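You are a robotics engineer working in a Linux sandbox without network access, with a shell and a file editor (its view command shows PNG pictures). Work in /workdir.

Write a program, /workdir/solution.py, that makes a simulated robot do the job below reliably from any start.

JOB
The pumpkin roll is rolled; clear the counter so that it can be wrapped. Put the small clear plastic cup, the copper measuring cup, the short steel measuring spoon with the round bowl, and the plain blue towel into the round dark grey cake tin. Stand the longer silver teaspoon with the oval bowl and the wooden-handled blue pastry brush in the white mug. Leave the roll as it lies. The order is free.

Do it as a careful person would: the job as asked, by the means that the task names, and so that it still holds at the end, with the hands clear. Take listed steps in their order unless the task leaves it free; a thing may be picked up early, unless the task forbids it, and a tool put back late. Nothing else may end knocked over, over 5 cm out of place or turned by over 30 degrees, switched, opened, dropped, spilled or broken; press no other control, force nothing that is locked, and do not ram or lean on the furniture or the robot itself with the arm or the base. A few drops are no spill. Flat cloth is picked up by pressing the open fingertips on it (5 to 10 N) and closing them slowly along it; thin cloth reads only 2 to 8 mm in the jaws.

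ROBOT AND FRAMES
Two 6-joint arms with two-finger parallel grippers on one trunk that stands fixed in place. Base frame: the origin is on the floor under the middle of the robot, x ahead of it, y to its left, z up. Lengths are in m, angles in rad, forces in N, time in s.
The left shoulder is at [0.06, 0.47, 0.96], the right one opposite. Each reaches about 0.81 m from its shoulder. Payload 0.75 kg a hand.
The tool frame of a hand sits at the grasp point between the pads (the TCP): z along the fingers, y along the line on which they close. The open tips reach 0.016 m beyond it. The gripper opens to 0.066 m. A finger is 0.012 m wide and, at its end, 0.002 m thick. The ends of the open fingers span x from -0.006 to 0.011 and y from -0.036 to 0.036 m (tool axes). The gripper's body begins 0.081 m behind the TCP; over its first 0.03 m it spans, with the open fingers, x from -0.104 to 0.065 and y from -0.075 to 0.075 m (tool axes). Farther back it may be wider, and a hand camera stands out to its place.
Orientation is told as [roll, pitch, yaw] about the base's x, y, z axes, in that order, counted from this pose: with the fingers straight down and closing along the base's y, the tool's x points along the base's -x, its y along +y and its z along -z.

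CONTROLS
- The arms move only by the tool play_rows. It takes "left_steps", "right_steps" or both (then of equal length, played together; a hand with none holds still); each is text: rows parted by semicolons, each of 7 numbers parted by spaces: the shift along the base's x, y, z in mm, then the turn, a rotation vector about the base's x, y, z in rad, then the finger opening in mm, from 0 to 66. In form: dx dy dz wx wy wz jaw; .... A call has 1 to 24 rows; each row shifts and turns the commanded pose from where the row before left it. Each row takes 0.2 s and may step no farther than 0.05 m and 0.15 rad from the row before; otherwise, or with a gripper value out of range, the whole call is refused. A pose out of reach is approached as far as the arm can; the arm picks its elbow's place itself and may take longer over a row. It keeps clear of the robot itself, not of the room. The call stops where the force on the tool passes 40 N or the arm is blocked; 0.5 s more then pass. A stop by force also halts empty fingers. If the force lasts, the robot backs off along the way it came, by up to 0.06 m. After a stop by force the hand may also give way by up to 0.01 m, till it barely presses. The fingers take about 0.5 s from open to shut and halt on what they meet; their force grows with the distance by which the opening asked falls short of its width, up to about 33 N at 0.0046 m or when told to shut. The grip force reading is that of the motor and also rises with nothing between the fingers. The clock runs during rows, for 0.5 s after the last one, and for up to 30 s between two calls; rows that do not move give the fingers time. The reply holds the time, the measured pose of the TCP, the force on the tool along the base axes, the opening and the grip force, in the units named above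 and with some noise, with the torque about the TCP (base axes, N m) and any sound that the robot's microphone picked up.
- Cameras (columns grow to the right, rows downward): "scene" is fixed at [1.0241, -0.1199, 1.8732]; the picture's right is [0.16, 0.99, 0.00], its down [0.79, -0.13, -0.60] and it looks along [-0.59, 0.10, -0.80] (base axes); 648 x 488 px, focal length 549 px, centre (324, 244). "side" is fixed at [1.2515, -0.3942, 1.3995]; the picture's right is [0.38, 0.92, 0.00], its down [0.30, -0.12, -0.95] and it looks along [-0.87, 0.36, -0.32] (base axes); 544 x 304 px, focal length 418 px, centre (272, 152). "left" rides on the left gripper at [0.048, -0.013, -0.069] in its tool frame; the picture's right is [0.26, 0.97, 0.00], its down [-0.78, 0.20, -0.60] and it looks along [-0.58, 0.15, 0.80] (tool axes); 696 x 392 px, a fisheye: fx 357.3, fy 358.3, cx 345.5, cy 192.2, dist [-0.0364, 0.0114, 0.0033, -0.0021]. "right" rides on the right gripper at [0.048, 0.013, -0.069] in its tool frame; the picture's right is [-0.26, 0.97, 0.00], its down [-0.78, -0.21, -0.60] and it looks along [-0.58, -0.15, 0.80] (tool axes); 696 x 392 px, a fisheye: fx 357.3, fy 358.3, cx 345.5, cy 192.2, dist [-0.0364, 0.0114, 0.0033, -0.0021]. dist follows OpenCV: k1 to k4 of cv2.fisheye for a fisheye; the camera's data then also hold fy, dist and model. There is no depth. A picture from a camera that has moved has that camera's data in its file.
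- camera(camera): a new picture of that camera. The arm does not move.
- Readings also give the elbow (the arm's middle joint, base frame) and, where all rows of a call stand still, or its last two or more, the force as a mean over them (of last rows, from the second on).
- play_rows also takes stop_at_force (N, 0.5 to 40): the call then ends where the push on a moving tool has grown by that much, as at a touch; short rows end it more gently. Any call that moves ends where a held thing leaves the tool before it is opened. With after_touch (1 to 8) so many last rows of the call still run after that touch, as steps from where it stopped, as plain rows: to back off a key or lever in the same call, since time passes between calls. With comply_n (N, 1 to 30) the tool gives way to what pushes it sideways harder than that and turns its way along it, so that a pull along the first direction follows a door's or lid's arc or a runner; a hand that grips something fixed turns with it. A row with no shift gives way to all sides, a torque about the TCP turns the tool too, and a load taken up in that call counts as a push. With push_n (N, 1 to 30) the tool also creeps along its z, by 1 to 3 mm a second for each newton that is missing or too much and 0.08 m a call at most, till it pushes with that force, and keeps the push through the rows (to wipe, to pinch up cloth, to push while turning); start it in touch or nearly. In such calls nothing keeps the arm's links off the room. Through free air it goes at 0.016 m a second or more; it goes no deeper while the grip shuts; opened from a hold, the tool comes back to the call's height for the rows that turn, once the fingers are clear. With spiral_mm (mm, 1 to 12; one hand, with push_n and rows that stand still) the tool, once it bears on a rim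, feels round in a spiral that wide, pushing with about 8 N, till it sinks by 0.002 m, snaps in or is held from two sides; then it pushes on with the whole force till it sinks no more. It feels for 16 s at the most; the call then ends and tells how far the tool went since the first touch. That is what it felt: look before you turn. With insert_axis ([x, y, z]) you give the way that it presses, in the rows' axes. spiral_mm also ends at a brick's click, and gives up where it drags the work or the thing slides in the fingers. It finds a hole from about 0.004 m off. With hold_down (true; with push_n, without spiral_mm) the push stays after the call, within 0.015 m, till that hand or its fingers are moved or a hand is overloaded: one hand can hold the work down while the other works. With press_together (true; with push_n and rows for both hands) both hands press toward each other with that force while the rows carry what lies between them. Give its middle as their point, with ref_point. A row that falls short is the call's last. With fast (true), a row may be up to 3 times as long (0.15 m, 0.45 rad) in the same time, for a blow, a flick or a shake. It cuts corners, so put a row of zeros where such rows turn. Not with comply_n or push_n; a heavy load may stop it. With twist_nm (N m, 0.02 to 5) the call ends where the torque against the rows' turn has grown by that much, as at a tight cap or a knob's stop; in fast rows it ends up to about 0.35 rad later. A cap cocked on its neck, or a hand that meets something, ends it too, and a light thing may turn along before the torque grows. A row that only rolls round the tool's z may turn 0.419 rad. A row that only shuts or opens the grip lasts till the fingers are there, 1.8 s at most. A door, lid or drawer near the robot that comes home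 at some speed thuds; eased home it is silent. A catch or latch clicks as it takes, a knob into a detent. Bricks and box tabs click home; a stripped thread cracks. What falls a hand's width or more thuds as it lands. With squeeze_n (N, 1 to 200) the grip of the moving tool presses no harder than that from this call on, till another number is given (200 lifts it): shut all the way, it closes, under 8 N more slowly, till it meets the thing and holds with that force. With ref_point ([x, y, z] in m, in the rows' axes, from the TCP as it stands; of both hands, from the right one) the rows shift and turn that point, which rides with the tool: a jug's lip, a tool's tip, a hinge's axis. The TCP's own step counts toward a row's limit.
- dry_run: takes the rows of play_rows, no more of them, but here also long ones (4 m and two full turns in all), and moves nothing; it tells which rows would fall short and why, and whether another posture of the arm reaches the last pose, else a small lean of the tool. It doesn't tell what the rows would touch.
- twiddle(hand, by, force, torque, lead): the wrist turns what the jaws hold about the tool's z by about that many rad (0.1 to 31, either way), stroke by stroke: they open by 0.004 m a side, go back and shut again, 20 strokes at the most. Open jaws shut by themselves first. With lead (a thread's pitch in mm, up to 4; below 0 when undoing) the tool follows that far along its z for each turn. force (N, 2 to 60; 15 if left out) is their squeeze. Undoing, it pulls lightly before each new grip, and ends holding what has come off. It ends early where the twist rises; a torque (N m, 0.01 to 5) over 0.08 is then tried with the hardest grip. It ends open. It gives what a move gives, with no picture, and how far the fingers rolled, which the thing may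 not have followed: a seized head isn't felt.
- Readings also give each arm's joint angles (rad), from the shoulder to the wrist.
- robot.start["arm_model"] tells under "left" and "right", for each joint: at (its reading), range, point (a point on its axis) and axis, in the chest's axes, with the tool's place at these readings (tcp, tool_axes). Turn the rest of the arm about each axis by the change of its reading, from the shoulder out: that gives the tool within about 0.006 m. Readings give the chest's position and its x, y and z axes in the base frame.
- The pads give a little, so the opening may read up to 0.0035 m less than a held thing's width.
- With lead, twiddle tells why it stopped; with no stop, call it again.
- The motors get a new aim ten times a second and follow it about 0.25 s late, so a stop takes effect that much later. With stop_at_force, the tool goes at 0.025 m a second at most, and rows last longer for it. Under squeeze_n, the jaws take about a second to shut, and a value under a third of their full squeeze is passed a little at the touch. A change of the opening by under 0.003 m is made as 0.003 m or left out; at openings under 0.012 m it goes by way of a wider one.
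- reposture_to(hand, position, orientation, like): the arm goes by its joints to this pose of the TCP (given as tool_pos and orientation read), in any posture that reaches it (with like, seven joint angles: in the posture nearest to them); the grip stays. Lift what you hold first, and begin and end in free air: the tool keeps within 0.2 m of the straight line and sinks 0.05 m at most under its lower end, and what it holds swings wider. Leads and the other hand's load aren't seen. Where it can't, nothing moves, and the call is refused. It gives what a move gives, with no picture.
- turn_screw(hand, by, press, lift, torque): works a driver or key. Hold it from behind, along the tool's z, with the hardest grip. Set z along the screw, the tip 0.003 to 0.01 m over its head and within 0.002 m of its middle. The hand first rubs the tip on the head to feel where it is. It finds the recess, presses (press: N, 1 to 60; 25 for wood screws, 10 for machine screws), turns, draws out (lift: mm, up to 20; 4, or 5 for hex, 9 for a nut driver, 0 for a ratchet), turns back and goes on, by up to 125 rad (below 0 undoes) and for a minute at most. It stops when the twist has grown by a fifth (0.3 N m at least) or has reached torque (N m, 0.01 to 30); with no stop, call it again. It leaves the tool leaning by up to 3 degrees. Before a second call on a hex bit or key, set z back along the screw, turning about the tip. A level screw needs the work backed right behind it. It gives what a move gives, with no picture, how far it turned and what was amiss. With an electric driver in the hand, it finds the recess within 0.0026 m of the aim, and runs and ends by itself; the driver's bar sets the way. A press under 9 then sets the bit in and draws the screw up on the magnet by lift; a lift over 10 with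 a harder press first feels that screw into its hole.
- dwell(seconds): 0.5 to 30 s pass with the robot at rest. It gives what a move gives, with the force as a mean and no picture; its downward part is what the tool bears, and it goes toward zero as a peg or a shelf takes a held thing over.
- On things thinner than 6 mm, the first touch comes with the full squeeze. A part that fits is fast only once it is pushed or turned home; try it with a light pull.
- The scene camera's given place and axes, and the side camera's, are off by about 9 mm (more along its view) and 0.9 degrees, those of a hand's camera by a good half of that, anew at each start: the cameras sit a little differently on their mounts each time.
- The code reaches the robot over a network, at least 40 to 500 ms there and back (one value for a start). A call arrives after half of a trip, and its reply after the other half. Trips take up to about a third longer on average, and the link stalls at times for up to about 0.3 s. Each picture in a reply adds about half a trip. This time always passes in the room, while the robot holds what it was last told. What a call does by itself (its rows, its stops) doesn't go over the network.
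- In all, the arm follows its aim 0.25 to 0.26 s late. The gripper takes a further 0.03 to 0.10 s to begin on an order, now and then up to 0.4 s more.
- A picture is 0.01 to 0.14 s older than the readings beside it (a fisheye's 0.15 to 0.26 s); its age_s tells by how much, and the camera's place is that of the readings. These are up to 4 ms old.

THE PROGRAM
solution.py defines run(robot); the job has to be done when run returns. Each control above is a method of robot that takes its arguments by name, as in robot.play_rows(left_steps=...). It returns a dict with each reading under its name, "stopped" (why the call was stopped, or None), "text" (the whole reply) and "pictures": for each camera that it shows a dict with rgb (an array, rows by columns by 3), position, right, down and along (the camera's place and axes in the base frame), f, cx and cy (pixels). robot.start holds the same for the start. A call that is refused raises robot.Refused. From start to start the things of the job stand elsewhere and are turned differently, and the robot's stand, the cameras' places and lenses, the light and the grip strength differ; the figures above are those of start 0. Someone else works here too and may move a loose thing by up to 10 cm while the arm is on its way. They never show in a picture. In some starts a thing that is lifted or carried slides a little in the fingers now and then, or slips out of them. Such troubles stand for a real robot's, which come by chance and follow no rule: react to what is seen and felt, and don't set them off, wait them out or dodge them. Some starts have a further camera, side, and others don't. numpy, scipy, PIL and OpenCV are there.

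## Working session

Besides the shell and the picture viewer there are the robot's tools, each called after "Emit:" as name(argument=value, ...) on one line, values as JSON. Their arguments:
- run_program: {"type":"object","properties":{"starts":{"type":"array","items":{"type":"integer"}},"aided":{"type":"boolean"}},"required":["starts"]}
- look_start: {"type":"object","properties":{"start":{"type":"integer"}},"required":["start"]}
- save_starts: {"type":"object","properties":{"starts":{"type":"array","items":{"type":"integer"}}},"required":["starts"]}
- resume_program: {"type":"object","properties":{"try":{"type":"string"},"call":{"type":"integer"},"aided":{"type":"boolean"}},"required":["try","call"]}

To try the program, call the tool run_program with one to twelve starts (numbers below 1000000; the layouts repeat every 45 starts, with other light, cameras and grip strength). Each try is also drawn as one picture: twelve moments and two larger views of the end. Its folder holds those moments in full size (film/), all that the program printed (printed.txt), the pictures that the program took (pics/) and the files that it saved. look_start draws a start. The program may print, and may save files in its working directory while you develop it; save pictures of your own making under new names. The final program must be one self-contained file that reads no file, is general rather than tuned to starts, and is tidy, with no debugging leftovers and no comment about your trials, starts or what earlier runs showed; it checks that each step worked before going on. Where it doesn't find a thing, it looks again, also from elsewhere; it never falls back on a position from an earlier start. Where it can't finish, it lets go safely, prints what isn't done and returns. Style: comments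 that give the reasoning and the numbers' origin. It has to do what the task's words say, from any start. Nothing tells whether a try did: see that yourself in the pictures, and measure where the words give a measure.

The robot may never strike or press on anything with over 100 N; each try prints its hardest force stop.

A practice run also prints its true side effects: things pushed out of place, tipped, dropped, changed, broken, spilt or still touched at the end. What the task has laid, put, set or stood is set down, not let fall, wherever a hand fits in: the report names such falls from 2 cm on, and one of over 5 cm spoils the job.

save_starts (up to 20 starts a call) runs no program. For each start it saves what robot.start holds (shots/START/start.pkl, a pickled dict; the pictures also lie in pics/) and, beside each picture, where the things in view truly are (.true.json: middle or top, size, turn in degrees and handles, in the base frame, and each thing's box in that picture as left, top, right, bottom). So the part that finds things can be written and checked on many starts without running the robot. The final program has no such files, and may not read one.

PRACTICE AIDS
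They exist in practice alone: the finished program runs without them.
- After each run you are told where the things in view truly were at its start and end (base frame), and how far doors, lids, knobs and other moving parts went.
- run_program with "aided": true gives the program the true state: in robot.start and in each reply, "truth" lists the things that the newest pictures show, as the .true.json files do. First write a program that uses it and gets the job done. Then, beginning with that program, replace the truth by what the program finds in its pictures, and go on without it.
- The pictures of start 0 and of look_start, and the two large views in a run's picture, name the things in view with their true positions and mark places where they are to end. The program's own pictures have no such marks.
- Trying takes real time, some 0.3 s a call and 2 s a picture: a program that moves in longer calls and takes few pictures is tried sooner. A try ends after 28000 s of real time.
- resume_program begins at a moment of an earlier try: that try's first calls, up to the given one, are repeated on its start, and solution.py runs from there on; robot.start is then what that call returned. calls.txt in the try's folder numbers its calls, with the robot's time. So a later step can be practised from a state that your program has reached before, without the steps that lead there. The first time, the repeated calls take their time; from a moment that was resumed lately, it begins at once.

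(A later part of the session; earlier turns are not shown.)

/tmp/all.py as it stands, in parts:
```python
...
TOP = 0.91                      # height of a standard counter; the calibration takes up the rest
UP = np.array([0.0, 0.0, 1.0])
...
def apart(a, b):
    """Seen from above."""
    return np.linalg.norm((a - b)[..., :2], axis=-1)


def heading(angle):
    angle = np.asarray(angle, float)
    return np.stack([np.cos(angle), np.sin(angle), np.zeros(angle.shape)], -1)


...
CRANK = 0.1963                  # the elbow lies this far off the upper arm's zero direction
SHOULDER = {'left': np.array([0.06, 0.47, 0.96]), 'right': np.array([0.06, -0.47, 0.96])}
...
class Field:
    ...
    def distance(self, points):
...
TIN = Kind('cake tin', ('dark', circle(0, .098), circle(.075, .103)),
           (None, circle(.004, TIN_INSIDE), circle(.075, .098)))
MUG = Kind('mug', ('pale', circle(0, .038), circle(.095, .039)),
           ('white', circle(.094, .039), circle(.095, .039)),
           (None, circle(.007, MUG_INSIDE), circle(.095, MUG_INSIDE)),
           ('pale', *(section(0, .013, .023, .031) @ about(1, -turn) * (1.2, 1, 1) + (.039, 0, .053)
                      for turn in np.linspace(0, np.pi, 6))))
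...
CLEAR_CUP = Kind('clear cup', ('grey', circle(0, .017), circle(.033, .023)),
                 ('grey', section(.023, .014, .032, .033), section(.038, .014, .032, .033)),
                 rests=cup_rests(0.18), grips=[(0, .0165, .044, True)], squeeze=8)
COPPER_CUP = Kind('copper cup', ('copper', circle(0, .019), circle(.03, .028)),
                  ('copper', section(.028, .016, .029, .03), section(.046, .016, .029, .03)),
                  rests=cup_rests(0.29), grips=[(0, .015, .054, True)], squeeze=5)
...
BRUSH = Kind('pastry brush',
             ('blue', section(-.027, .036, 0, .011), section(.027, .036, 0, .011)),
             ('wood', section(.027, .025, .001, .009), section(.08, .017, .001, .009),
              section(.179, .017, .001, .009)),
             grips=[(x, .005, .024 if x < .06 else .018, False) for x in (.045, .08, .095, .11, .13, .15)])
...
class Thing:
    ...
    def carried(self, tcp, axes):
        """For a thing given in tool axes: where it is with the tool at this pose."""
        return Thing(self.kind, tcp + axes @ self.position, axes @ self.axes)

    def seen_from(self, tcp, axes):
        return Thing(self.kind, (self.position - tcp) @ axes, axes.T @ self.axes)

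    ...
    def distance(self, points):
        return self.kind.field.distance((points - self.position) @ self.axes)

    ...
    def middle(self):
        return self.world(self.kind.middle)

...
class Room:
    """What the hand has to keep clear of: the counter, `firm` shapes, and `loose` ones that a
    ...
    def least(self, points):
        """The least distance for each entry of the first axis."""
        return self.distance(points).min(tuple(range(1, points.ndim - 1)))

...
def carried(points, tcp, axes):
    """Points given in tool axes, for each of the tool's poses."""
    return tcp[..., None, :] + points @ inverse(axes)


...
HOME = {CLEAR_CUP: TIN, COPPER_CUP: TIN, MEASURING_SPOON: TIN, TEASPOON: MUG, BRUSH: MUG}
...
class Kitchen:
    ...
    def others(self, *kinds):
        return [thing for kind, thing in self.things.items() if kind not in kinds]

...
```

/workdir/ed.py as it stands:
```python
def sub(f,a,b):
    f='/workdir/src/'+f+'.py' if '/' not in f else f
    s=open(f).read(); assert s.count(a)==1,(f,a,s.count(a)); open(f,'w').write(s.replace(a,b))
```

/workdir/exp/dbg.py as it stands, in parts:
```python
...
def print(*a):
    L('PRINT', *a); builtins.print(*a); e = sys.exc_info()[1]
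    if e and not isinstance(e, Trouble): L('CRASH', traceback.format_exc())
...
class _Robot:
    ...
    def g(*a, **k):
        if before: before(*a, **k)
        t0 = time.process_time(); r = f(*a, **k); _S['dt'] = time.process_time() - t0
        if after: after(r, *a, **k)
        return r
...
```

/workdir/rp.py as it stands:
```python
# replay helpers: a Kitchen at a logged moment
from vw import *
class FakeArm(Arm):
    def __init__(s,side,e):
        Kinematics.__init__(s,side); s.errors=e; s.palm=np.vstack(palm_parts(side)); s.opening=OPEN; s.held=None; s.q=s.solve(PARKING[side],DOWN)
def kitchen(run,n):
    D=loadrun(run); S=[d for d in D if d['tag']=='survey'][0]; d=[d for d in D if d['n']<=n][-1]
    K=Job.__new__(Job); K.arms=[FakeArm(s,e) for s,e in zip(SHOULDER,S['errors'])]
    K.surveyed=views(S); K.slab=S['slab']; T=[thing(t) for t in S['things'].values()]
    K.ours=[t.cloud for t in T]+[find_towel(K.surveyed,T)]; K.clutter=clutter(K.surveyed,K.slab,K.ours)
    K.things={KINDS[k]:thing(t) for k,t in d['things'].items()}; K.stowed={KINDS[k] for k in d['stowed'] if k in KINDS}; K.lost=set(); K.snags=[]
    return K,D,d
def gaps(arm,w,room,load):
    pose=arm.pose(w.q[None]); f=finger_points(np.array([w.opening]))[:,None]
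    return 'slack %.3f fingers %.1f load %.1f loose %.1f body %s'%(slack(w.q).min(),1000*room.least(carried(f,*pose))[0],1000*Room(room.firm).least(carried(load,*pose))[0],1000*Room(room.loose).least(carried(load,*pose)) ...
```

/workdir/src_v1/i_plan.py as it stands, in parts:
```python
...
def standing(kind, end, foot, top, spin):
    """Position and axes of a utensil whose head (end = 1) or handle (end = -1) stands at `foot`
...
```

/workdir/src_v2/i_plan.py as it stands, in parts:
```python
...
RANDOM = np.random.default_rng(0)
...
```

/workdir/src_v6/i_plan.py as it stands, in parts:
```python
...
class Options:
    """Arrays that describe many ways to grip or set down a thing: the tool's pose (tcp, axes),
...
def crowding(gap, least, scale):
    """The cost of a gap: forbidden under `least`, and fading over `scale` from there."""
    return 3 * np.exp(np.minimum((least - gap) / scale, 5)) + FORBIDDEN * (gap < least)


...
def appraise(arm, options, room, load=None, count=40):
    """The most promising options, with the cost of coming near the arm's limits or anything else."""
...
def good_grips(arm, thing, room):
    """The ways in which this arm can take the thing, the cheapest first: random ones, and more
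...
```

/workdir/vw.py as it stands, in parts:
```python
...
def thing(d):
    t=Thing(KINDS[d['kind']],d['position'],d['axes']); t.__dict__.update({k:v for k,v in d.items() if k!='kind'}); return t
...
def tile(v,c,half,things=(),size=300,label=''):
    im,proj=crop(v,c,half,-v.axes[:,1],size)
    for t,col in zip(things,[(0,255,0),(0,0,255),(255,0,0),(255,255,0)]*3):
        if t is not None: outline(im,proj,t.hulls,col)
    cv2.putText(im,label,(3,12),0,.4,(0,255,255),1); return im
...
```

```bash
cd /workdir && cp -r src src_v7 && cat >> src/i_plan.py <<'EOF'


def strokes(thing, end, room, count=20000):
    """Ways to draw a thing toward the robot with one `end` of the brush (0 is its head): the
    brush's pose 8 mm behind the thing and 5 mm above the counter, and the `stroke` from there."""
    length, pull, turn, slope, spin = RANDOM.uniform((.04, 2, -1.8, .2, -np.pi), (.11, 4.3, 1.8, 1.3, np.pi),
                                                     (count, 5)).T
    way = heading(pull)
    ends = [0 * way, (heading(pull + turn) + np.tan(slope)[:, None] * UP) * np.cos(slope)[:, None]]
    position, axes = standing(BRUSH, *(ends[::-1] if end else ends), spin)
    cloud = BRUSH.cloud[np.abs(BRUSH.cloud[:, 0] - BRUSH.span[end]) < 0.05][:40]
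    tip = carried(cloud, position, axes)
    lowest = tip[np.arange(count), tip[..., 2].argmin(1)]
    shift = np.r_[thing.middle[:2], TOP + 0.005] - 0.04 * way - lowest
    # The point that touches first has to push straight at the thing's middle, or the thing veers off.
    for _ in range(6):
        gaps = thing.distance(tip + shift[:, None])
        nearest, gap = tip[np.arange(count), gaps.argmin(1)] + shift, gaps.min(1)
        miss = np.cross(nearest - thing.middle, way)[:, 2:] * np.cross(UP, way) + (gap[:, None] - 0.008) * way
        shift += miss
    # It also has to push more along the counter than down onto it.
    closing = (gap - thing.distance(nearest + 0.004 * way)) / 0.004
    options = Options(position=position + shift, axes=axes, stroke=length[:, None] * way, cost=8 * (1 - closing))
    options = options[(np.linalg.norm(miss, axis=1) < 0.002) & (closing > 0.7)]
    # From 0.68 m a thing is easily taken.
    left = np.min([apart(thing.middle + options.stroke, shoulder) for shoulder in SHOULDER.values()], 0)
    options.cost += (np.maximum(left - 0.68, 0) / 0.025) ** 2
    along = np.linspace(0, options.stroke, 5, axis=1)[:, :, None]
    for points in thing.cloud[:30] + along, carried(BRUSH.cloud[:30], options.position, options.axes)[:, None] + along:
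        options.cost += crowding(Room(room.firm).least(points), 0.006, 0.01)
        options.cost += 4 * np.exp(-Room(room.loose).least(points) / 0.008)
    return options.best(count)


def rake_plan(arms, thing, brush, room, tries=30):
    """A way to draw a thing that is out of reach nearer with the brush: (cost, arm, grip, way)."""
    poses, best = [strokes(thing, end, room) for end in (0, 1)], (np.inf, None, None, None)
    for arm in arms:
        options = good_grips(arm, brush, Room(room.firm + room.loose + [thing]))
        for _ in range(tries):
            if not len(options):
                break
            grip = options[0]
            held = brush.seen_from(grip.tcp, grip.axes)
            ways = poses[int((grip.point - brush.position) @ brush.axes[:, 0] < np.mean(BRUSH.span))][:]
            ways.axes = ways.axes @ held.axes.T
            ways.tcp, ways.opening = ways.position - ways.axes @ held.position, np.full(len(ways), grip.width)
            ways.back = np.tile(0.06 * UP, (len(ways), 1))
            # First where the stroke begins, then where it ends.
            ways = appraise(arm, ways, room, count=10)
            ends = ways[:]
            ends.tcp, ends.index = ways.tcp + ways.stroke, np.arange(len(ways))
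            for end in appraise(arm, ends, room, count=10).best(1):
                if grip.cost + end.cost < best[0]:
                    best = grip.cost + end.cost, arm, grip, ways[end.index]
            options = unlike(options, grip)
    return best
EOF
cat > /tmp/p.py <<'EOF'
from ed import sub
sub('i_plan',"""            # The next one to be tried has to differ in place or direction.
            options = options[(np.linalg.norm(options.point - grip.point, axis=1) > 0.025)
                              | (np.linalg.norm(options.axes - grip.axes, axis=(1, 2)) > 0.4)]
""","""            options = unlike(options, grip)
""")
sub('i_plan',"def suited(",'''def unlike(options, grip):
    """The grips that differ from this one in place or direction."""
    return options[(np.linalg.norm(options.point - grip.point, axis=1) > 0.025)
                   | (np.linalg.norm(options.axes - grip.axes, axis=(1, 2)) > 0.4)]


def suited(''')
EOF
python /tmp/p.py; cat > t_rake.py <<'EOF'
from rp import *
def plan(K,kind):
    th=K.things[kind]; loose=[t for t in K.others(kind,BRUSH) if t.kind in HOME and t.kind not in K.stowed]
    room=Room([K.clutter]+[K.things[TIN],K.things[MUG]],loose)
    t=time.time(); c,arm,g,w=rake_plan(K.arms,th,K.things[BRUSH],room); t=time.time()-t
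    print(kind.name,th.middle,'d %.3f'%min(apart(th.middle,s) for s in SHOULDER.values()),'cost %.1f'%c,'%.0fs'%t,end=' ')
    if arm is None: print(); return
    b=K.things[BRUSH]; B=b.seen_from(g.tcp,g.axes).carried(w.tcp,w.axes)
    print(arm.side,'grip x %.3f tilt %d cost %.1f'%((g.point-b.position)@b.axes[:,0],np.degrees(np.arccos(-g.axes[2,2])),g.cost),'brush x',B.axes[:,0],'y',B.axes[:,1],'tcp',w.tcp,'stroke',w.stroke,'bend %.2f'%(w.q[0,2]-CRANK),'left %.3f'%min(apart(th.middle+w.stroke,s) for s in SHOULDER.values()))
if __name__=='__main__':
  for run,n in ('034_start21',60),('027_start30',100):
    K,D,d=kitchen(run,n)
    for kind in CLEAR_CUP,COPPER_CUP:
        if kind not in K.stowed: plan(K,kind)
EOF
python t_rake.py
```

```text
clear cup [0.693 0.021 0.93 ] d 0.776 cost 8.3 7s right grip x 0.045 tilt 40 cost 1.7 brush x [ 0.508  0.505 -0.698] y [ 0.091 -0.837 -0.539] tcp [ 0.66  -0.042  1.012] stroke [-0.103  0.004  0.   ] bend 0.69 left 0.692
copper cup [ 0.716 -0.028  0.925] d 0.790 cost 9.2 7s right grip x 0.045 tilt 41 cost 3.0 brush x [ 0.551  0.424 -0.719] y [ 0.795 -0.53   0.296] tcp [ 0.681 -0.057  1.013] stroke [-0.05  -0.074  0.   ] bend 0.63 left 0.708Traceback (most recent call last):
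  File "/workdir/t_rake.py", line 14, in <module>
    if kind not in K.stowed: plan(K,kind)
                             ~~~~^^^^^^^^
  File "/workdir/t_rake.py", line 3, in plan
    th=K.things[kind]; loose=[t for t in K.others(kind,BRUSH) if t.kind in HOME and t.kind not in K.stowed]
       ~~~~~~~~^^^^^^
KeyError: <dev.Kind object at 0x7fc255363890>
```

```bash
cd /workdir && ls && wc -l src/*.py && cat src/k_job.py
```

```text
__pycache__
build.sh
common.py
dev.py
doreg.py
ed.py
exp
final_v1.py
fitk.py
geo.py
lg.sh
lint.py
mkexp.sh
mont.py
out.txt
pics
reg.py
rp.py
runs
shots
solution.py
src
src_v1
src_v2
src_v3
src_v4
src_v5
src_v6
src_v7
start0
t_bench.py
t_bl.py
t_c2.py
t_c3.py
t_c4.py
t_cal.py
t_close.py
t_clut.py
t_col.py
t_cups.py
t_dbg.py
t_drag.py
t_end.py
t_fall.py
t_find.py
t_hand.py
t_hand2.py
t_hand3.py
t_hd.py
t_hd2.py
t_map.py
t_mc.py
t_mem.py
t_moves.py
t_plan.py
t_rake.py
t_ref.py
t_ref2.py
t_ref3.py
t_rel.py
t_replay.py
t_route.py
t_rp1.py
t_sb.py
t_sb2.py
t_sb3.py
t_shape.py
t_slab.py
t_st.py
t_st2.py
t_st3.py
t_st4.py
t_stat.py
t_steel.py
t_surv.py
t_tea.py
t_tin.py
t_tin2.py
t_tin3.py
t_tin4.py
t_tw.py
t_v.py
t_x.py
tab.py
vw.py
    85 src/a_head.py
    80 src/b_kin.py
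   272 src/c_cam.py
    38 src/d_hand.py
   142 src/e_arm.py
   182 src/f_things.py
   318 src/g_see.py
   133 src/h_route.py
   371 src/i_plan.py
   260 src/j_watch.py
   322 src/k_job.py
  2203 total


# ---------------------------------------------------------------- the job

class Job(Kitchen):
    """The steps of the job. Each checks its own outcome and raises Trouble if it did not work."""

    def confirm(self, views):
        """Before a hand comes down: someone may have moved a thing while it was on its way."""
        if not self.check(views):
            raise Trouble('no longer in its place: ' + ', '.join(kind.name for kind in self.lost))

    def reach(self, arm, way):
        """From the hover to the end of the way; gives how far from there the tool stops. Halts take
        out the joints' lag, and show a snag before the soft arm presses on it with over 20 N."""
        for halt in np.arange(0.015, np.linalg.norm(way.back) - 0.02, 0.03)[::-1]:
            if arm.slide(way.tcp + halt * unit(way.back), way.axes, 0.015) @ unit(way.back) > 0.012:
                return arm.pose(arm.q)[0] - way.tcp
        return arm.slide(way.tcp, way.axes, 0.006, learn=False)

    def take(self, arm, grip, thing):
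        kind = thing.kind
        self.park(but=arm)
        arm.set_jaw(grip.opening, squeeze_n=200)
        self.move(arm, grip.q[-1])
        self.confirm([self.picture(arm), self.scene()])
        way = copy.copy(grip)
        way.tcp = grip.tcp + self.things[kind].world((grip.point - thing.position) @ thing.axes) - grip.point
        try:
            miss = self.reach(arm, way)
            if np.linalg.norm(miss) > 0.008:
                raise Trouble('the fingers did not get to the %s' % kind.name)
            arm.set_jaw(0, squeeze_n=kind.squeeze)
            # The pads give by up to 3.5 mm, and a tapered thing is taken a little lower or higher.
            if not max(grip.width - 0.014, 0.003) < arm.opening < grip.width + 0.008:
                raise Trouble('the fingers missed the %s' % kind.name)
            # Just off the counter the grip is made firm. A good one gives by up to 2.3 mm.
            first = arm.opening
            arm.slide(way.tcp + 0.014 * unit(way.back), way.axes, 0.008)
            arm.play([(*STILL, 0)] * 4, squeeze_n=max(kind.squeeze, 16))
            if arm.opening < first - 0.0025:
                raise Trouble('the %s slides in the fingers' % kind.name)
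        except Trouble:
            arm.set_jaw(grip.opening)
            arm.slide(way.tcp + way.back, way.axes)
            raise
        # The fingers centre the thing between them, but it keeps its place along the pads.
        miss -= way.axes[:, 1] * (miss @ way.axes[:, 1])
        arm.held = self.things.pop(kind).seen_from(way.tcp + miss, way.axes)
        arm.slide(way.tcp + way.back, way.axes)
        if not arm.holds():
            raise Trouble('the %s has slipped out' % kind.name)

    def open_hand(self, arm, opening=OPEN):
        """What was in the fingers has yet to be looked for, below where they are."""
        if arm.held and arm.held.kind is not TOWEL:
            thing = arm.held.carried(*arm.pose(arm.q))
            self.things[thing.kind] = Thing.lying(thing.kind, thing.middle, np.arctan2(*thing.axes[1::-1, 0]))
            self.lost.add(thing.kind)
            self.fallen[thing.kind] = 0 if arm.holds() else 3
        arm.held = None
        arm.set_jaw(opening, squeeze_n=200)

    def set_down(self, arm, way):
        """From the hover: lower the load and let go of it."""
        short, kind = self.reach(arm, way)[2], arm.held.kind
        if not arm.holds():
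            raise Trouble('the %s has slipped out' % kind.name)
        # It has come down on something. The next try avoids that spot, and is less particular.
        if short > 0.012 + 0.008 * len(self.snags):
            cloud = arm.held.carried(*arm.pose(arm.q)).cloud
            self.snags.append(Field(cloud[np.argsort(cloud[:, 2])[:4]], 0.002, 0.002))
            arm.slide(way.tcp + way.back, way.axes)
            raise Trouble('something is in the way of the %s' % kind.name)
        self.snags = []
        self.open_hand(arm, way.opening)

    def lay_down(self, arm, grip, thing, targets):
        """Lay the held thing, which lay as `thing`, on the first of the targets that can be reached."""
        room = self.room()
        for target in targets:
            ways = appraise(arm, onto_counter(grip.alone(), thing, target), room, arm.held.cloud).best(1)
            if len(ways):
                way = ways[0]
                self.move(arm, way.q[-1])
                self.confirm([self.scene()])
                self.set_down(arm, way)
                self.things[thing.kind] = target
                self.lost.discard(thing.kind)
                arm.slide(way.tcp + way.back, way.axes)
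                return
        raise NoWay('no place to lay the %s down' % thing.kind.name)

    def plan_drop(self, arm, grip, like):
        home = self.home(arm.held.kind)
        drop = drops(arm, arm.held, grip, home, self.room(arm), like=like)
        if drop is None:
            raise NoWay('no way into the %s with this grip' % home.kind.name)
        return drop

    def settle(self, kind, seen):
        """Take a thing as stowed if it was seen in its home."""
        if seen is None:
            raise Trouble('the %s is not seen in the %s' % (kind.name, HOME[kind].name))
        self.things[kind] = seen
        self.lost.discard(kind)
        self.stowed.add(kind)

    def put_in_tin(self, arm, grip, drop):
        kind = arm.held.kind
        drop = self.plan_drop(arm, grip, drop)
        self.move(arm, drop.q[-1])
        self.confirm([self.scene()])
        self.set_down(arm, drop)
        arm.slide(drop.tcp + drop.back, drop.axes, 0.015)
        arm.set_jaw(OPEN)
        self.settle(kind, self.search_tin(kind, self.look(self.things[kind].cloud[:20], 1)))

    def put_in_mug(self, arm, grip, drop):
        """The other hand's camera stands by, and pictures from before show what is new in its view:
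        first how the utensil sits in the fingers, then whether it stands in the mug."""
        held = arm.held
        watcher = next(other for other in self.arms if other is not arm)

        def watch(loads=False):
            return ([] if watcher.parked else [self.picture(watcher, loads)]) + [self.scene(loads)]

        def news():
            return [changes(a, b, self.things[MUG]) for a, b in zip(before, watch())]

        drop = self.plan_drop(arm, grip, drop)
        self.move(arm, arm.solve(drop.tcp + drop.back - WITHDRAW * drop.axes[:, 2], drop.axes))
        spots = np.vstack([held.carried(*arm.pose(drop.q[i])).cloud[:12] for i in (1, -1)])
        room = self.room(watcher, postures=drop.q[::2])
        for distance in 0.22, 0.32:
            with suppress(NoWay):
                self.move(watcher, best_view(watcher, spots[spots[:, 2] > MUG_RIM], [], room, distance))
                break
        before = watch(loads=True)
        self.confirm(before)
        try:
            for _ in range(4):
                drop = self.plan_drop(arm, grip, drop)
                self.move(arm, drop.q[-1])
                seen = fit_held(held, *arm.pose(arm.q), news()).seen_from(*arm.pose(arm.q))
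                if np.linalg.norm(seen.cloud - held.cloud, axis=1).max() < 0.006:   # twice the fit's error
                    break
                arm.held = held = seen
            self.set_down(arm, drop)
        except Trouble as trouble:
            if arm.holds():
                raise
            print(trouble)      # from here it may well have slipped into the mug
            self.open_hand(arm, drop.opening)
        tcp, axes = arm.pose(arm.q)
        arm.slide(tcp - WITHDRAW * axes[:, 2], axes, 0.008)
        arm.set_jaw(OPEN)
        self.settle(held.kind, fit_standing(held.carried(drop.tcp, drop.axes), self.things[MUG], news()))

    def deliver(self, arm, action):
        """Do something with the load; after trouble, go back, look what has changed and retry."""
        raised = arm.q - (0, 0.1, 0, 0, 0, 0)
        for tries_left in 2, 1, 0:
            try:
                self.park()
                return action()
            except Trouble as trouble:
                if not (tries_left and arm.holds()):
                    raise
                print(trouble)
            self.park()
            self.move(arm, raised, urgent=True)
            self.catch_up()

    def stow(self, kind):
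        """Take a thing to its home, or to a place from which the way there is easier."""
        self.locate(kind)
        self.catch_up()
        home = self.home(kind)
        thing, room = self.things[kind], self.room(without=kind)
        if home.kind is TIN and self.in_tin(kind):
            # What has fallen in is still to be set down, and in a place that leaves room for the rest.
            self.fallen[kind] -= 1
            if self.fallen[kind] < 0:
                return self.settle(kind, thing)
        cost, arm, grip, drop = direct_plan(self.arms, thing, home, room)
        action = partial(self.put_in_tin if home.kind is TIN else self.put_in_mug, arm, grip, drop)
        for taker in within_reach(self.arms, home):
            if cost > AWKWARD:
                self.park()
                detour, *relay = relay_plan(self.arms, taker, thing, home, room, self.worktop(thing))
                if detour + 2 < cost:       # one grip more is a risk of its own
                    cost, (arm, grip, target) = detour + 2, relay
                    action = partial(self.lay_down, arm, grip, thing, [target])
        if arm is None:
            raise NoWay('no way to take the %s to the %s' % (kind.name, home.kind.name))
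        self.take(arm, grip, thing)
        try:
            self.deliver(arm, action)
        except Trouble:
            if arm.holds():
                places = free_places(thing, self.worktop(thing), self.room())
                places = places[np.argsort(places.cost + 10 * apart(places.spot, thing.middle)
                                           + np.abs(wrap(places.yaw - thing.yaw)))[:200]]
                targets = [Thing.lying(kind, *pose, thing.rest) for pose in zip(places.spot, places.yaw)]
                self.deliver(arm, partial(self.lay_down, arm, grip, thing, [thing] + targets))
            raise

    def easiest(self, arms, options, what):
        """The arm that does one of these the most easily, and its way."""
        ways = [(arm, appraise(arm, options, self.room()).best(1)) for arm in arms]
        ways = [(arm, way[0]) for arm, way in ways if len(way)]
        if not ways:
            raise NoWay('no way to ' + what)
        return min(ways, key=lambda pair: pair[1].cost)

    def stow_towel(self):
        self.locate_towel()
        self.catch_up()
        on_tin = self.towel[0, 2] > TOP     # the fingers then feel their way down from the rim
        arm, pinch = self.easiest(self.arms, pinches(self.towel), 'take the towel')
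        self.park(but=arm)
        arm.set_jaw(OPEN, squeeze_n=200)
        self.move(arm, pinch.q[-1])
        views = [self.picture(arm), self.scene()]
        self.confirm(views)
        if not (on_tin or towel_lies(self.towel, views, self.others())):
            raise Trouble('no longer in its place: towel')
        arm.slide(pinch.tcp, pinch.axes)
        # As the task tells: press with 5 to 10 N, and close slowly along the cloth.
        arm.play([(*STILL, OPEN)] * (24 if on_tin else 8), push_n=7)
        arm.play([(*STILL, jaw) for jaw in np.r_[OPEN, np.linspace(OPEN, 0, 17), 0, 0, 0, 0]], push_n=7)
        arm.jaw, arm.aim = 0, None
        arm.held = Thing(TOWEL, np.zeros(3), LEVEL)
        arm.slide(pinch.tcp + pinch.back, pinch.axes, 0.015)
        if not arm.holds():
            raise Trouble('the fingers did not get hold of the towel')
        arm.follow([arm.q - (0, 0.12, 0, 0, 0, 0)], 0.02)
        self.deliver(arm, partial(self.put_towel, arm))

    def put_towel(self, arm):
        tin = self.home(TOWEL)
        _, drop = self.easiest([arm], towel_drops(tin), 'lower the towel into the tin')
        self.move(arm, drop.q[-1])
        self.confirm([self.scene()])
        self.set_down(arm, drop)
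        arm.slide(drop.tcp + drop.back, drop.axes, 0.02)
        arm.set_jaw(OPEN)
        views = self.look(tin.middle + circle(0.04, TIN_INSIDE), 1, 0.24)
        self.towel = find_towel(views, self.others(*set(self.things) - {BRUSH}), TIN_RIM)
        # Seen at the rim's height, no more than 5 square centimetres may lie beyond the rim.
        if self.towel is None or (apart(self.towel, tin.middle) > TIN_INSIDE + 0.015).sum() > 125:
            raise Trouble('the towel is not all in the tin')
        self.stowed.add(TOWEL)

    def audit(self):
        """Look over the counter once more for whatever counts as stowed."""
        self.park()
        scene = self.scene()
        self.check([scene])
        self.catch_up()
        for kind in self.stowed - {TOWEL}:
            for suspect in self.candidates(kind, [scene], self.others() + self.sway())[:1]:
                if suspect.score > 0.22:
                    found = self.candidates(kind, self.look(suspect.cloud[:20]), self.others(), suspect.middle)
                    if found and sure(found[0]):
                        print('the %s lies on the counter' % kind.name)
                        self.stowed.discard(kind)
                        self.note(found[0])

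    def free_hands(self):
        """After trouble. A load is first lowered for as long as there is room below it."""
        for arm in self.arms:
            if arm.holds():
                if arm.held.kind is TOWEL:      # it folds up as it comes down
                    arm.held = None
                tcp, axes = arm.pose(arm.q)
                q = arm.solve(tcp - np.arange(0, 0.4, 0.004)[:, None] * UP, axes)
                free = (self.room(arm).whole_gap(arm, q) > 0.004) & (slack(q) > -0.05)
                with suppress(Trouble):
                    arm.follow(q[:max(free.argmin(), 1)], 0.012, learn=False)
            if arm.held or arm.jaw < OPEN:
                self.open_hand(arm)

    def attempt(self, step, *kinds):
        """Try a step, and leave the hands free whatever comes of it; tells whether trying it
        again at once makes sense."""
        try:
            step(*kinds)
        except Exception as trouble:        # a refused call or a failed fit must not end the job
            print(trouble)
            with suppress(Trouble, self.robot.Refused):
                self.free_hands()
            return not isinstance(trouble, NoWay)
        return True

    def persist(self, kind, step):
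        for _ in range(5):
            if kind in self.stowed or not self.attempt(step):
                break

    def work(self):
        """The cups go first, which makes room for the rest, and the tall brush after the teaspoon.
        What cannot be done at its turn may become possible when the others are gone. The towel
        comes last, since it hides what is in the tin."""
        self.survey()
        for _ in range(3):
            for kind in HOME:
                self.persist(kind, partial(self.stow, kind))
            self.attempt(self.audit)
            if self.stowed >= set(HOME):
                break
        for _ in range(2):
            self.persist(TOWEL, self.stow_towel)


def run(robot):
    job = Job(robot)
    job.attempt(job.work)
    job.attempt(job.park)
    left = [kind.name for kind in (*HOME, TOWEL) if kind not in job.stowed]
    print('Not put away: ' + ', '.join(left) if left else 'The counter is cleared.')
```

```bash
cd /workdir && cat src/i_plan.py
```

```text
# ---------------------------------------------------------------- planning


AWKWARD, FORBIDDEN = 10, 50     # costs; an easy grip or drop costs 1 to 3
WITHDRAW = 0.06         # so far back the fingers are free of a handle that crosses them at a slant


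class Options:
    """Arrays that describe many ways to grip or set down a thing: the tool's pose (tcp, axes),
    the way from there `back` to where the hand hovers, the fingers' `opening` and a `cost`."""

    def __init__(self, **arrays):
        self.__dict__.update(arrays)

    def __len__(self):
        return len(self.cost)

    def __getitem__(self, index):
        return Options(**{name: array[index] for name, array in vars(self).items()})

    def __add__(self, other):
        return Options(**{name: np.concatenate([array, vars(other)[name]]) for name, array in vars(self).items()})

    def alone(self):
        """One option, as an array of one."""
        return Options(**{name: np.array([value]) for name, value in vars(self).items()})

    def best(self, count, limit=FORBIDDEN):
        order = np.argsort(self.cost)[:count]
        return self[order[self.cost[order] < limit]]


def crowding(gap, least, scale):
    """The cost of a gap: forbidden under `least`, and fading over `scale` from there."""
    return 3 * np.exp(np.minimum((least - gap) / scale, 5)) + FORBIDDEN * (gap < least)


def stretching(q):
    """The cost of a posture. As the elbow straightens, its friction reads as an ever greater
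    force on the tool, which reaches the robot's 40 N stop at a bend of about 0.35 rad."""
    return crowding(slack(q), 0.01, 0.06) + 2 * (0.4 / np.maximum(q[..., 2] - CRANK, 0.2)) ** 4


def appraise(arm, options, room, load=None, count=40):
    """The most promising options, with the cost of coming near the arm's limits or anything else."""
    shares = np.array([0, 0.15, 0.35, 0.65, 1])[:, None, None]
    options = options[options.cost < FORBIDDEN]
    options.q = arm.solve(options.tcp + shares * options.back, options.axes).swapaxes(0, 1)
    options.cost = options.cost + stretching(options.q).max(1)
    options = options.best(60 * count)

    def touching(options, stations, few):
        """The hand arrives within about 3 mm; the clouds' spacing hides 2 mm more of a load."""
        pose = arm.pose(options.q[:, stations])
        fingers = finger_points(options.opening)[:, None, ::7 if few else 1]
        cost = crowding(room.least(carried(fingers, *pose)), 0.003, 0.004)
        if load is not None:
            points = carried(load[:40 if few else None], *pose)
            cost += crowding(Room(room.firm).least(points), 0.004, 0.003)
            cost += 8 * np.exp(-Room(room.loose).least(points) / 0.004)
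        return cost

    # A first sifting by a few points saves most of the work.
    options = options[np.argsort(options.cost + touching(options, [0], True))[:8 * count]]
    options.cost += crowding(room.body_gap(arm, options.q[:, 0]), 0.004, 0.008)
    rough = options.cost + touching(options, [0, 2, 3], True)
    for chosen in np.split(np.argsort(rough), range(count, len(rough), count)):
        batch = options[chosen]
        batch.cost += touching(batch, range(5), False)
        batch.cost += crowding(room.body_gap(arm, batch.q[:, 2:]).min(1), 0.004, 0.002)
        if (batch.cost < FORBIDDEN).any() or (rough[chosen] > FORBIDDEN).any():
            break
    return batch.best(count, np.inf)


def grips(thing, choices):
    """Ways to grip a lying thing, one for each row of six choices between -1 and 1."""
    place, side, slanted, pitch, turn, skew = np.clip(choices, -1, 0.999).T
    x, z, width, is_round = thing.kind.grips[np.int_((place + 1) / 2 * len(thing.kind.grips))].T
    point = thing.world(np.stack([x, 0 * x, z], -1))
    # The fingers close across a handle, and at 0.2 rad out of level both tips still meet it. Round
    # a round body they may turn freely about its axis, and on a cup that lies on its side they may
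    # close askew, up to across its corners.
    tipped = 0.4 * (skew - np.clip(skew, -0.5, 0.5)) * (1 - is_round)
    pitch, turn, skew = 1.08 * pitch, turn * is_round, skew * is_round
    on_side, upside_down = abs(thing.axes[2, 2]) < 0.7, is_round * (thing.axes[2, 2] < -0.7)
    azimuth = thing.yaw + np.pi * (side > 0) + (0.8 * skew if on_side else np.pi / 2 * turn)
    roll = 0.55 * turn if on_side else 0.3 * skew * upside_down + tipped
    axes = about(2, azimuth) @ about(0, roll) @ about(1, pitch) @ DOWN
    width += 0.01 * np.abs(skew) * on_side
    opening = np.minimum(width + 0.02, OPEN)
    # The thing lies 13 mm behind the fingertips if the counter allows. Beside a round body these
    # stay 3 mm above it, but beside a flat handle they are aimed into it, so that they surely touch.
    tcp = point - axes @ (0.0025, 0, 0.003)
    lowest = carried(finger_points(np.where(upside_down, width, opening), [.016]), tcp, axes)[..., 2].min(1)
    raised = np.maximum(thing.level + np.where(is_round, 0.003, -0.001) - lowest, 0)
    # A cup that is upside down narrows upward and squirts out of the pads, unless one at least
    # bears on its very rim: the tips' lowest corners go down on the counter abreast of its middle.
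    # If it does squirt, let that be toward the robot: they go a millimetre farther.
    tips = carried(finger_points(0, [.016]), tcp, axes)
    weight = np.exp((tips[..., 2].min(1, keepdims=True) - tips[..., 2]) / 0.001)[..., None]
    corner = (tips * weight).sum(1) / weight.sum(1) - 0.0015 * axes[..., 2]
    tcp += np.where(upside_down[:, None], np.c_[(point - corner)[:, :2], thing.level - 0.003 - lowest],
                    raised[:, None] * UP)
    back = 0.06 * unit(unit(UP - axes[:, 2:, 1] * axes[..., 1]) - (slanted[:, None] > 0) * axes[..., 2])
    cost = 0.8 * pitch ** 2 + 0.2 * (slanted > 0) + 3 * np.linalg.norm(point - thing.cloud.mean(0), axis=1)
    cost += 3 * roll ** 2 + 1.5 * skew ** 2 + (raised / 0.003) ** 2 if on_side else 30 * roll ** 2
    return Options(tcp=tcp, axes=axes, back=back, opening=opening, cost=cost + 10 * np.abs(tipped),
                   point=point, width=width, choices=choices)


def good_grips(arm, thing, room):
    """The ways in which this arm can take the thing, the cheapest first: random ones, and more
    of them near the best of these."""
    def appraised(choices, count):
        options = appraise(arm, grips(thing, choices), room, count=count)
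        # The open fingers must not come down on the thing itself.
        fingers = carried(finger_points(options.opening)[:, None], *arm.pose(options.q[:, :3]))
        options.cost += crowding(Room([thing]).least(fingers), 0.003, 0.002)
        return options.best(count, np.inf)

    options = appraised(RANDOM.uniform(-1, 1, (4000 if thing.kind.grips[:, 3].any() else 1200, 6)), 300)
    if len(options) and options.cost[0] > 3:
        options += appraised(RANDOM.choice(options.choices[:10], 1000) + RANDOM.normal(0, 0.07, (1000, 6)), 40)
    return options.best(len(options))


def unlike(options, grip):
    """The grips that differ from this one in place or direction."""
    return options[(np.linalg.norm(options.point - grip.point, axis=1) > 0.025)
                   | (np.linalg.norm(options.axes - grip.axes, axis=(1, 2)) > 0.4)]


def suited(options, thing, home):
    """A utensil goes into the mug head down: head up it is top-heavy, and its head can catch on the
    fingers. These stay above the rim, so 0.1 m of it have to lie below them."""
    along = (options.point - thing.position) @ thing.axes[:, 0]
    return options[(along - thing.kind.span[0] > 0.1) | (home.kind is TIN)]


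def into_tin(choices, arm, held, grip, tin):
    """Ways to set a held thing down on the floor of the tin, one for each row of choices."""
    count = len(choices)
    # The rim is in the way of a slanted hand, so the hand rights itself partly and the thing tips.
    righted = np.arccos(np.clip(-grip.axes[2, 2], -1, 1)) * np.abs(choices[:, :1])
    axes = (about(2, np.pi * choices[:, 1])
            @ rot(righted * unit(np.cross(UP, grip.axes[:, 2]) + (1e-9, 0, 0))) @ grip.axes)
    cloud = np.vstack([held.cloud[:80], finger_points(grip.opening, [.016])]) @ inverse(axes)
    offset = 0.07 * choices[:, 2:5] * (1, 1, 0)
    tcp = tin.middle + offset
    tcp[:, 2] = TIN_FLOOR + 0.002 - cloud[..., 2].min(1)
    level = held.cloud[:80] @ grip.axes[2]
    sinking = cloud[:, :80, 2].mean(1) - cloud[..., 2].min(1) - (level.mean() - level.min())
    # Things go to the wall, and rather to the far one, which suits a slanted hand. That leaves
    # room for the next ones.
    cost = ((sinking / 0.008) ** 2 + righted[:, 0] ** 2 + 3 - 30 * np.linalg.norm(offset, axis=1)
            - 10 * offset @ unit(tin.middle - SHOULDER[arm.side]))
    cost[np.linalg.norm((offset[:, None] + cloud)[..., :2], axis=-1).max(1) > TIN_INSIDE - 0.005] = np.inf
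    return Options(tcp=tcp, axes=axes, back=np.tile(UP * (TIN_RIM - TIN_FLOOR + 0.025), (count, 1)),
                   opening=np.full(count, min(grip.width + 0.012, OPEN)), cost=cost)


def into_mug(choices, arm, held, grip, mug):
    """Ways to stand a held utensil on the floor of the mug, one for each row of choices."""
    count, axis = len(choices), mug.middle * (1, 1, 0)
    foot, way = 0.022 * choices[:, :3] * (1, 1, 0), heading(np.pi * choices[:, 2])
    lean = 0.016 + 0.014 * choices[:, 3]
    position, turned = standing(held.kind, foot + (MUG_FLOOR + 0.005) * UP,
                                foot + lean[:, None] * way + MUG_RIM * UP, np.pi * choices[:, 4])
    axes = turned @ held.axes.T
    cloud = carried(held.kind.cloud[:60], position, turned)
    inside = cloud[..., 2] < MUG_RIM
    wall = MUG_INSIDE - (np.linalg.norm(cloud[..., :2], axis=-1) * inside).max(1)
    # Leaning by about 8 degrees, it tips that way until it meets the rim, and its foot stays put.
    fall = np.sqrt(np.maximum(MUG_INSIDE ** 2 - np.cross(foot, way)[:, 2] ** 2, 0)) - (foot * way).sum(1)
    cost = ((lean - 0.012) / 0.008) ** 2 + (fall / 0.04) ** 2 + 2 * np.maximum(axes[:, 2, 2] + 0.4, 0)
    if held.kind is TEASPOON:       # it comes first, and leaves one half of the mug to the brush
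        side = unit(2 * foot + fall[:, None] * way)
        cost += (np.where(inside, 0.008 - apply(cloud, side), 0).max(1) / 0.005) ** 2
    cost[(wall < 0.004) | (axes[:, 2, 2] > 0.05)] = np.inf
    tcp, back = axis + position - axes @ held.position, np.tile((MUG_RIM - MUG_FLOOR + 0.015) * UP, (count, 1))
    withdrawn = np.array([tcp, tcp + back]) - WITHDRAW * axes[..., 2]
    cost += crowding(slack(arm.solve(withdrawn, axes)).min(0), 0, 0.02)
    return Options(tcp=tcp, axes=axes, back=back, opening=np.full(count, grip.width + 0.024), cost=cost)


def drops(arm, held, grip, home, room, spreads=(0.15, 0.05), like=None):
    """The cheapest way in which this arm can put a held thing into its home, or None. Random ones
    are tried, or those near `like`, and then others ever nearer to the best of them."""
    choices = RANDOM.uniform(-1, 1, (3000 if home.kind is TIN else 20000, 5))
    if like is not None:
        choices = np.vstack([like.choices, like.choices + RANDOM.normal(0, 0.1, (600, 5)), choices])
    for spread in *spreads, 0:
        options = (into_tin if home.kind is TIN else into_mug)(choices, arm, held, grip, home)
        options.choices = choices
        options = appraise(arm, options, room, held.cloud)
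        if not len(options):
            return None
        best = options.choices[:5]
        choices = np.vstack([best, RANDOM.choice(best, 600) + RANDOM.normal(0, spread, (600, 5))])
    return options[0] if options.cost[0] < FORBIDDEN else None


def within_reach(arms, home):
    """The arms whose fingertips get to this home, the nearest first."""
    distance = {arm: np.linalg.norm(home.middle - SHOULDER[arm.side]) for arm in arms}
    return [arm for arm in sorted(arms, key=distance.get) if distance[arm] < 0.83]


def direct_plan(arms, thing, home, room, tries=8):
    """The cheapest way to take the thing straight to its home: (cost, arm, grip, drop)."""
    best = np.inf, None, None, None
    for arm in within_reach(arms, home):
        options = suited(good_grips(arm, thing, room), thing, home)
        for _ in range(tries):
            if not len(options) or options.cost[0] + 2 > best[0]:
                break
            grip = options[0]
            drop = drops(arm, thing.seen_from(grip.tcp, grip.axes), grip, home, room, [0.12])
            if drop is not None and grip.cost + drop.cost < best[0]:
                best = grip.cost + drop.cost, arm, grip, drop
            options = unlike(options, grip)
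    return best


def pinches(towel, count=3000):
    """Ways to pinch up the towel: at its middle, closing along its long side. It then hangs
    as a fold that is only as wide as its short side, and so fits into the tin."""
    middle = towel.mean(0)
    x, y, _ = np.linalg.svd(towel - middle, full_matrices=False)[2][0]
    dx, dy, turn, pitch = RANDOM.normal(0, 1, (4, count)) * RANDOM.uniform(0, 2, count)
    azimuth = np.arctan2(-x, y) + np.pi * RANDOM.integers(2, size=count) + 0.3 * turn
    tcp = middle + np.c_[0.012 * dx, 0.012 * dy, np.full(count, 0.026)]
    return Options(tcp=tcp, axes=tool_axes(azimuth, 0.15 * pitch), back=np.tile(0.1 * UP, (count, 1)),
                   opening=np.full(count, OPEN), cost=dx ** 2 + dy ** 2 + turn ** 2 + pitch ** 2)


def towel_drops(tin, count=4000):
    """Ways to lower the hanging towel into the middle of the tin, as far as the fingers can go."""
    offset = RANDOM.uniform(-1, 1, (count, 3)) * (0.015, 0.015, 0.025) + 0.025 * UP
    tilt, azimuth, roll = RANDOM.uniform((0, -1.5, -np.pi), (0.8, 1.5, np.pi), (count, 3)).T
    # At the hover its hem is 15 mm above the rim.
    tcp = tin.middle * (1, 1, 0) + (TOP + 0.05) * UP + offset
    back = (TIN_RIM + 0.125 - tcp[:, 2:]) * UP
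    cost = ((offset / (0.01, 0.01, 0.02)) ** 2).sum(1) + 3 * tilt ** 2
    return Options(tcp=tcp, axes=tool_axes(azimuth, tilt, roll), back=back,
                   opening=np.full(count, 0.035), cost=cost)


def onto_counter(options, thing, target):
    """These grips, moved along with the thing to the target."""
    turn = target.axes @ thing.axes.T
    moved = options[:]
    moved.tcp = target.position + (options.tcp - thing.position) @ turn.T + 0.002 * UP
    moved.axes, moved.back = turn @ options.axes, options.back @ turn.T
    moved.index = np.arange(len(options))
    return moved


def free_places(thing, bare, room, count=30000):
    """Random poses in which the thing would lie on bare counter and 15 mm clear of everything,
    with a cost for lying near the counter's edge or near other things."""
    inside = distance_transform_edt(np.pad(bare, 1))[1:-1, 1:-1] * COUNTER.cell
    cells = np.argwhere(inside > 0.015)
    spot = COUNTER.at(RANDOM.choice(cells, count) + RANDOM.uniform(-0.5, 0.5, (count, 2)))
    yaw, model = RANDOM.uniform(-np.pi, np.pi, count), Thing.lying(thing.kind, np.zeros(3), 0, thing.rest)
    position = spot * (1, 1, 0) + about(2, yaw) @ model.position
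    axes = about(2, yaw) @ model.axes
    cloud = carried(thing.kind.cloud[:20], position, axes)
    margin = map_coordinates(inside, np.moveaxis(COUNTER.index(cloud), -1, 0), order=1).min(1)
    places = Options(spot=spot, yaw=yaw, position=position, axes=axes, cost=crowding(margin, 0.008, 0.012))
    places = places[margin > 0.008]
    places.cost += crowding(room.least(cloud[margin > 0.008]), 0.015, 0.006)
    return places.best(count)


def strain(arm, options, thing, places):
    """For each of the places, the cost of the easiest of these grips there, by reach alone."""
    turn = (places.axes @ thing.axes.T)[:, None]
    tcp = places.position[:, None] + apply(turn, options.tcp - thing.position)
    cost = options.cost + stretching(arm.solve(tcp, turn @ options.axes))
    return cost.min(1, initial=FORBIDDEN)


def relay_plan(arms, taker, thing, home, room, bare, tries=6):
    """A way to lay the thing down where the `taker` can go on with it:
    (cost of both moves, arm, grip, place)."""
    givers = {arm: good_grips(arm, thing, room).best(150) for arm in arms}
    places = free_places(thing, bare, room)
    places = places[RANDOM.permutation(len(places))[:4000]]
    places.total = places.cost + np.min([strain(arm, options[::4], thing, places)
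                                         for arm, options in givers.items()], 0)
    places = places[places.total < FORBIDDEN]
    takes = suited(grips(thing, RANDOM.uniform(-1, 1, (300, 6))), thing, home)
    places.total += strain(taker, takes[:100], thing, places)
    places = places[np.argsort(places.total)]
    places = places[places.total < FORBIDDEN]
    best = np.inf, None, None, None
    while len(places) and tries > 0:
        place = places[0]
        target = Thing.lying(thing.kind, place.spot, place.yaw, thing.rest)
        ways = [(way.cost[0], arm, options[way.index[0]]) for arm, options in givers.items()
                for way in [appraise(arm, onto_counter(options, thing, target), room, count=8).best(1)]
                if len(way)]
        cost, arm, grip = min(ways, key=lambda way: way[0], default=best[:1] + (None, None))
        cost += place.cost + direct_plan([taker], target, home, room, 3)[0] if ways else np.inf
        if cost < best[0]:
            best = cost, arm, grip, target
        tries -= 1 if np.isfinite(cost) else 0.15
        # The next one to be tried has to differ in place or direction.
        places = places[apart(places.spot, place.spot) / 0.04 + np.abs(wrap(places.yaw - place.yaw)) / 0.5 > 1]
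    return best


def strokes(thing, end, room, count=20000):
    """Ways to draw a thing toward the robot with one `end` of the brush (0 is its head): the
    brush's pose 8 mm behind the thing and 5 mm above the counter, and the `stroke` from there."""
    length, pull, turn, slope, spin = RANDOM.uniform((.04, 2, -1.8, .2, -np.pi), (.11, 4.3, 1.8, 1.3, np.pi),
                                                     (count, 5)).T
    way = heading(pull)
    ends = [0 * way, (heading(pull + turn) + np.tan(slope)[:, None] * UP) * np.cos(slope)[:, None]]
    position, axes = standing(BRUSH, *(ends[::-1] if end else ends), spin)
    cloud = BRUSH.cloud[np.abs(BRUSH.cloud[:, 0] - BRUSH.span[end]) < 0.05][:40]
    tip = carried(cloud, position, axes)
    lowest = tip[np.arange(count), tip[..., 2].argmin(1)]
    shift = np.r_[thing.middle[:2], TOP + 0.005] - 0.04 * way - lowest
    # The point that touches first has to push straight at the thing's middle, or the thing veers off.
    for _ in range(6):
        gaps = thing.distance(tip + shift[:, None])
        nearest, gap = tip[np.arange(count), gaps.argmin(1)] + shift, gaps.min(1)
        miss = np.cross(nearest - thing.middle, way)[:, 2:] * np.cross(UP, way) + (gap[:, None] - 0.008) * way
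        shift += miss
    # It also has to push more along the counter than down onto it.
    closing = (gap - thing.distance(nearest + 0.004 * way)) / 0.004
    options = Options(position=position + shift, axes=axes, stroke=length[:, None] * way, cost=8 * (1 - closing))
    options = options[(np.linalg.norm(miss, axis=1) < 0.002) & (closing > 0.7)]
    # From 0.68 m a thing is easily taken.
    left = np.min([apart(thing.middle + options.stroke, shoulder) for shoulder in SHOULDER.values()], 0)
    options.cost += (np.maximum(left - 0.68, 0) / 0.025) ** 2
    along = np.linspace(0, options.stroke, 5, axis=1)[:, :, None]
    for points in thing.cloud[:30] + along, carried(BRUSH.cloud[:30], options.position, options.axes)[:, None] + along:
        options.cost += crowding(Room(room.firm).least(points), 0.006, 0.01)
        options.cost += 4 * np.exp(-Room(room.loose).least(points) / 0.008)
    return options.best(count)


def rake_plan(arms, thing, brush, room, tries=30):
    """A way to draw a thing that is out of reach nearer with the brush: (cost, arm, grip, way)."""
    poses, best = [strokes(thing, end, room) for end in (0, 1)], (np.inf, None, None, None)
    for arm in arms:
        options = good_grips(arm, brush, Room(room.firm + room.loose + [thing]))
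        for _ in range(tries):
            if not len(options):
                break
            grip = options[0]
            held = brush.seen_from(grip.tcp, grip.axes)
            ways = poses[int((grip.point - brush.position) @ brush.axes[:, 0] < np.mean(BRUSH.span))][:]
            ways.axes = ways.axes @ held.axes.T
            ways.tcp, ways.opening = ways.position - ways.axes @ held.position, np.full(len(ways), grip.width)
            ways.back = np.tile(0.06 * UP, (len(ways), 1))
            # First where the stroke begins, then where it ends.
            ways = appraise(arm, ways, room, count=10)
            ends = ways[:]
            ends.tcp, ends.index = ways.tcp + ways.stroke, np.arange(len(ways))
            for end in appraise(arm, ends, room, count=10).best(1):
                if grip.cost + end.cost < best[0]:
                    best = grip.cost + end.cost, arm, grip, ways[end.index]
            options = unlike(options, grip)
    return best
```

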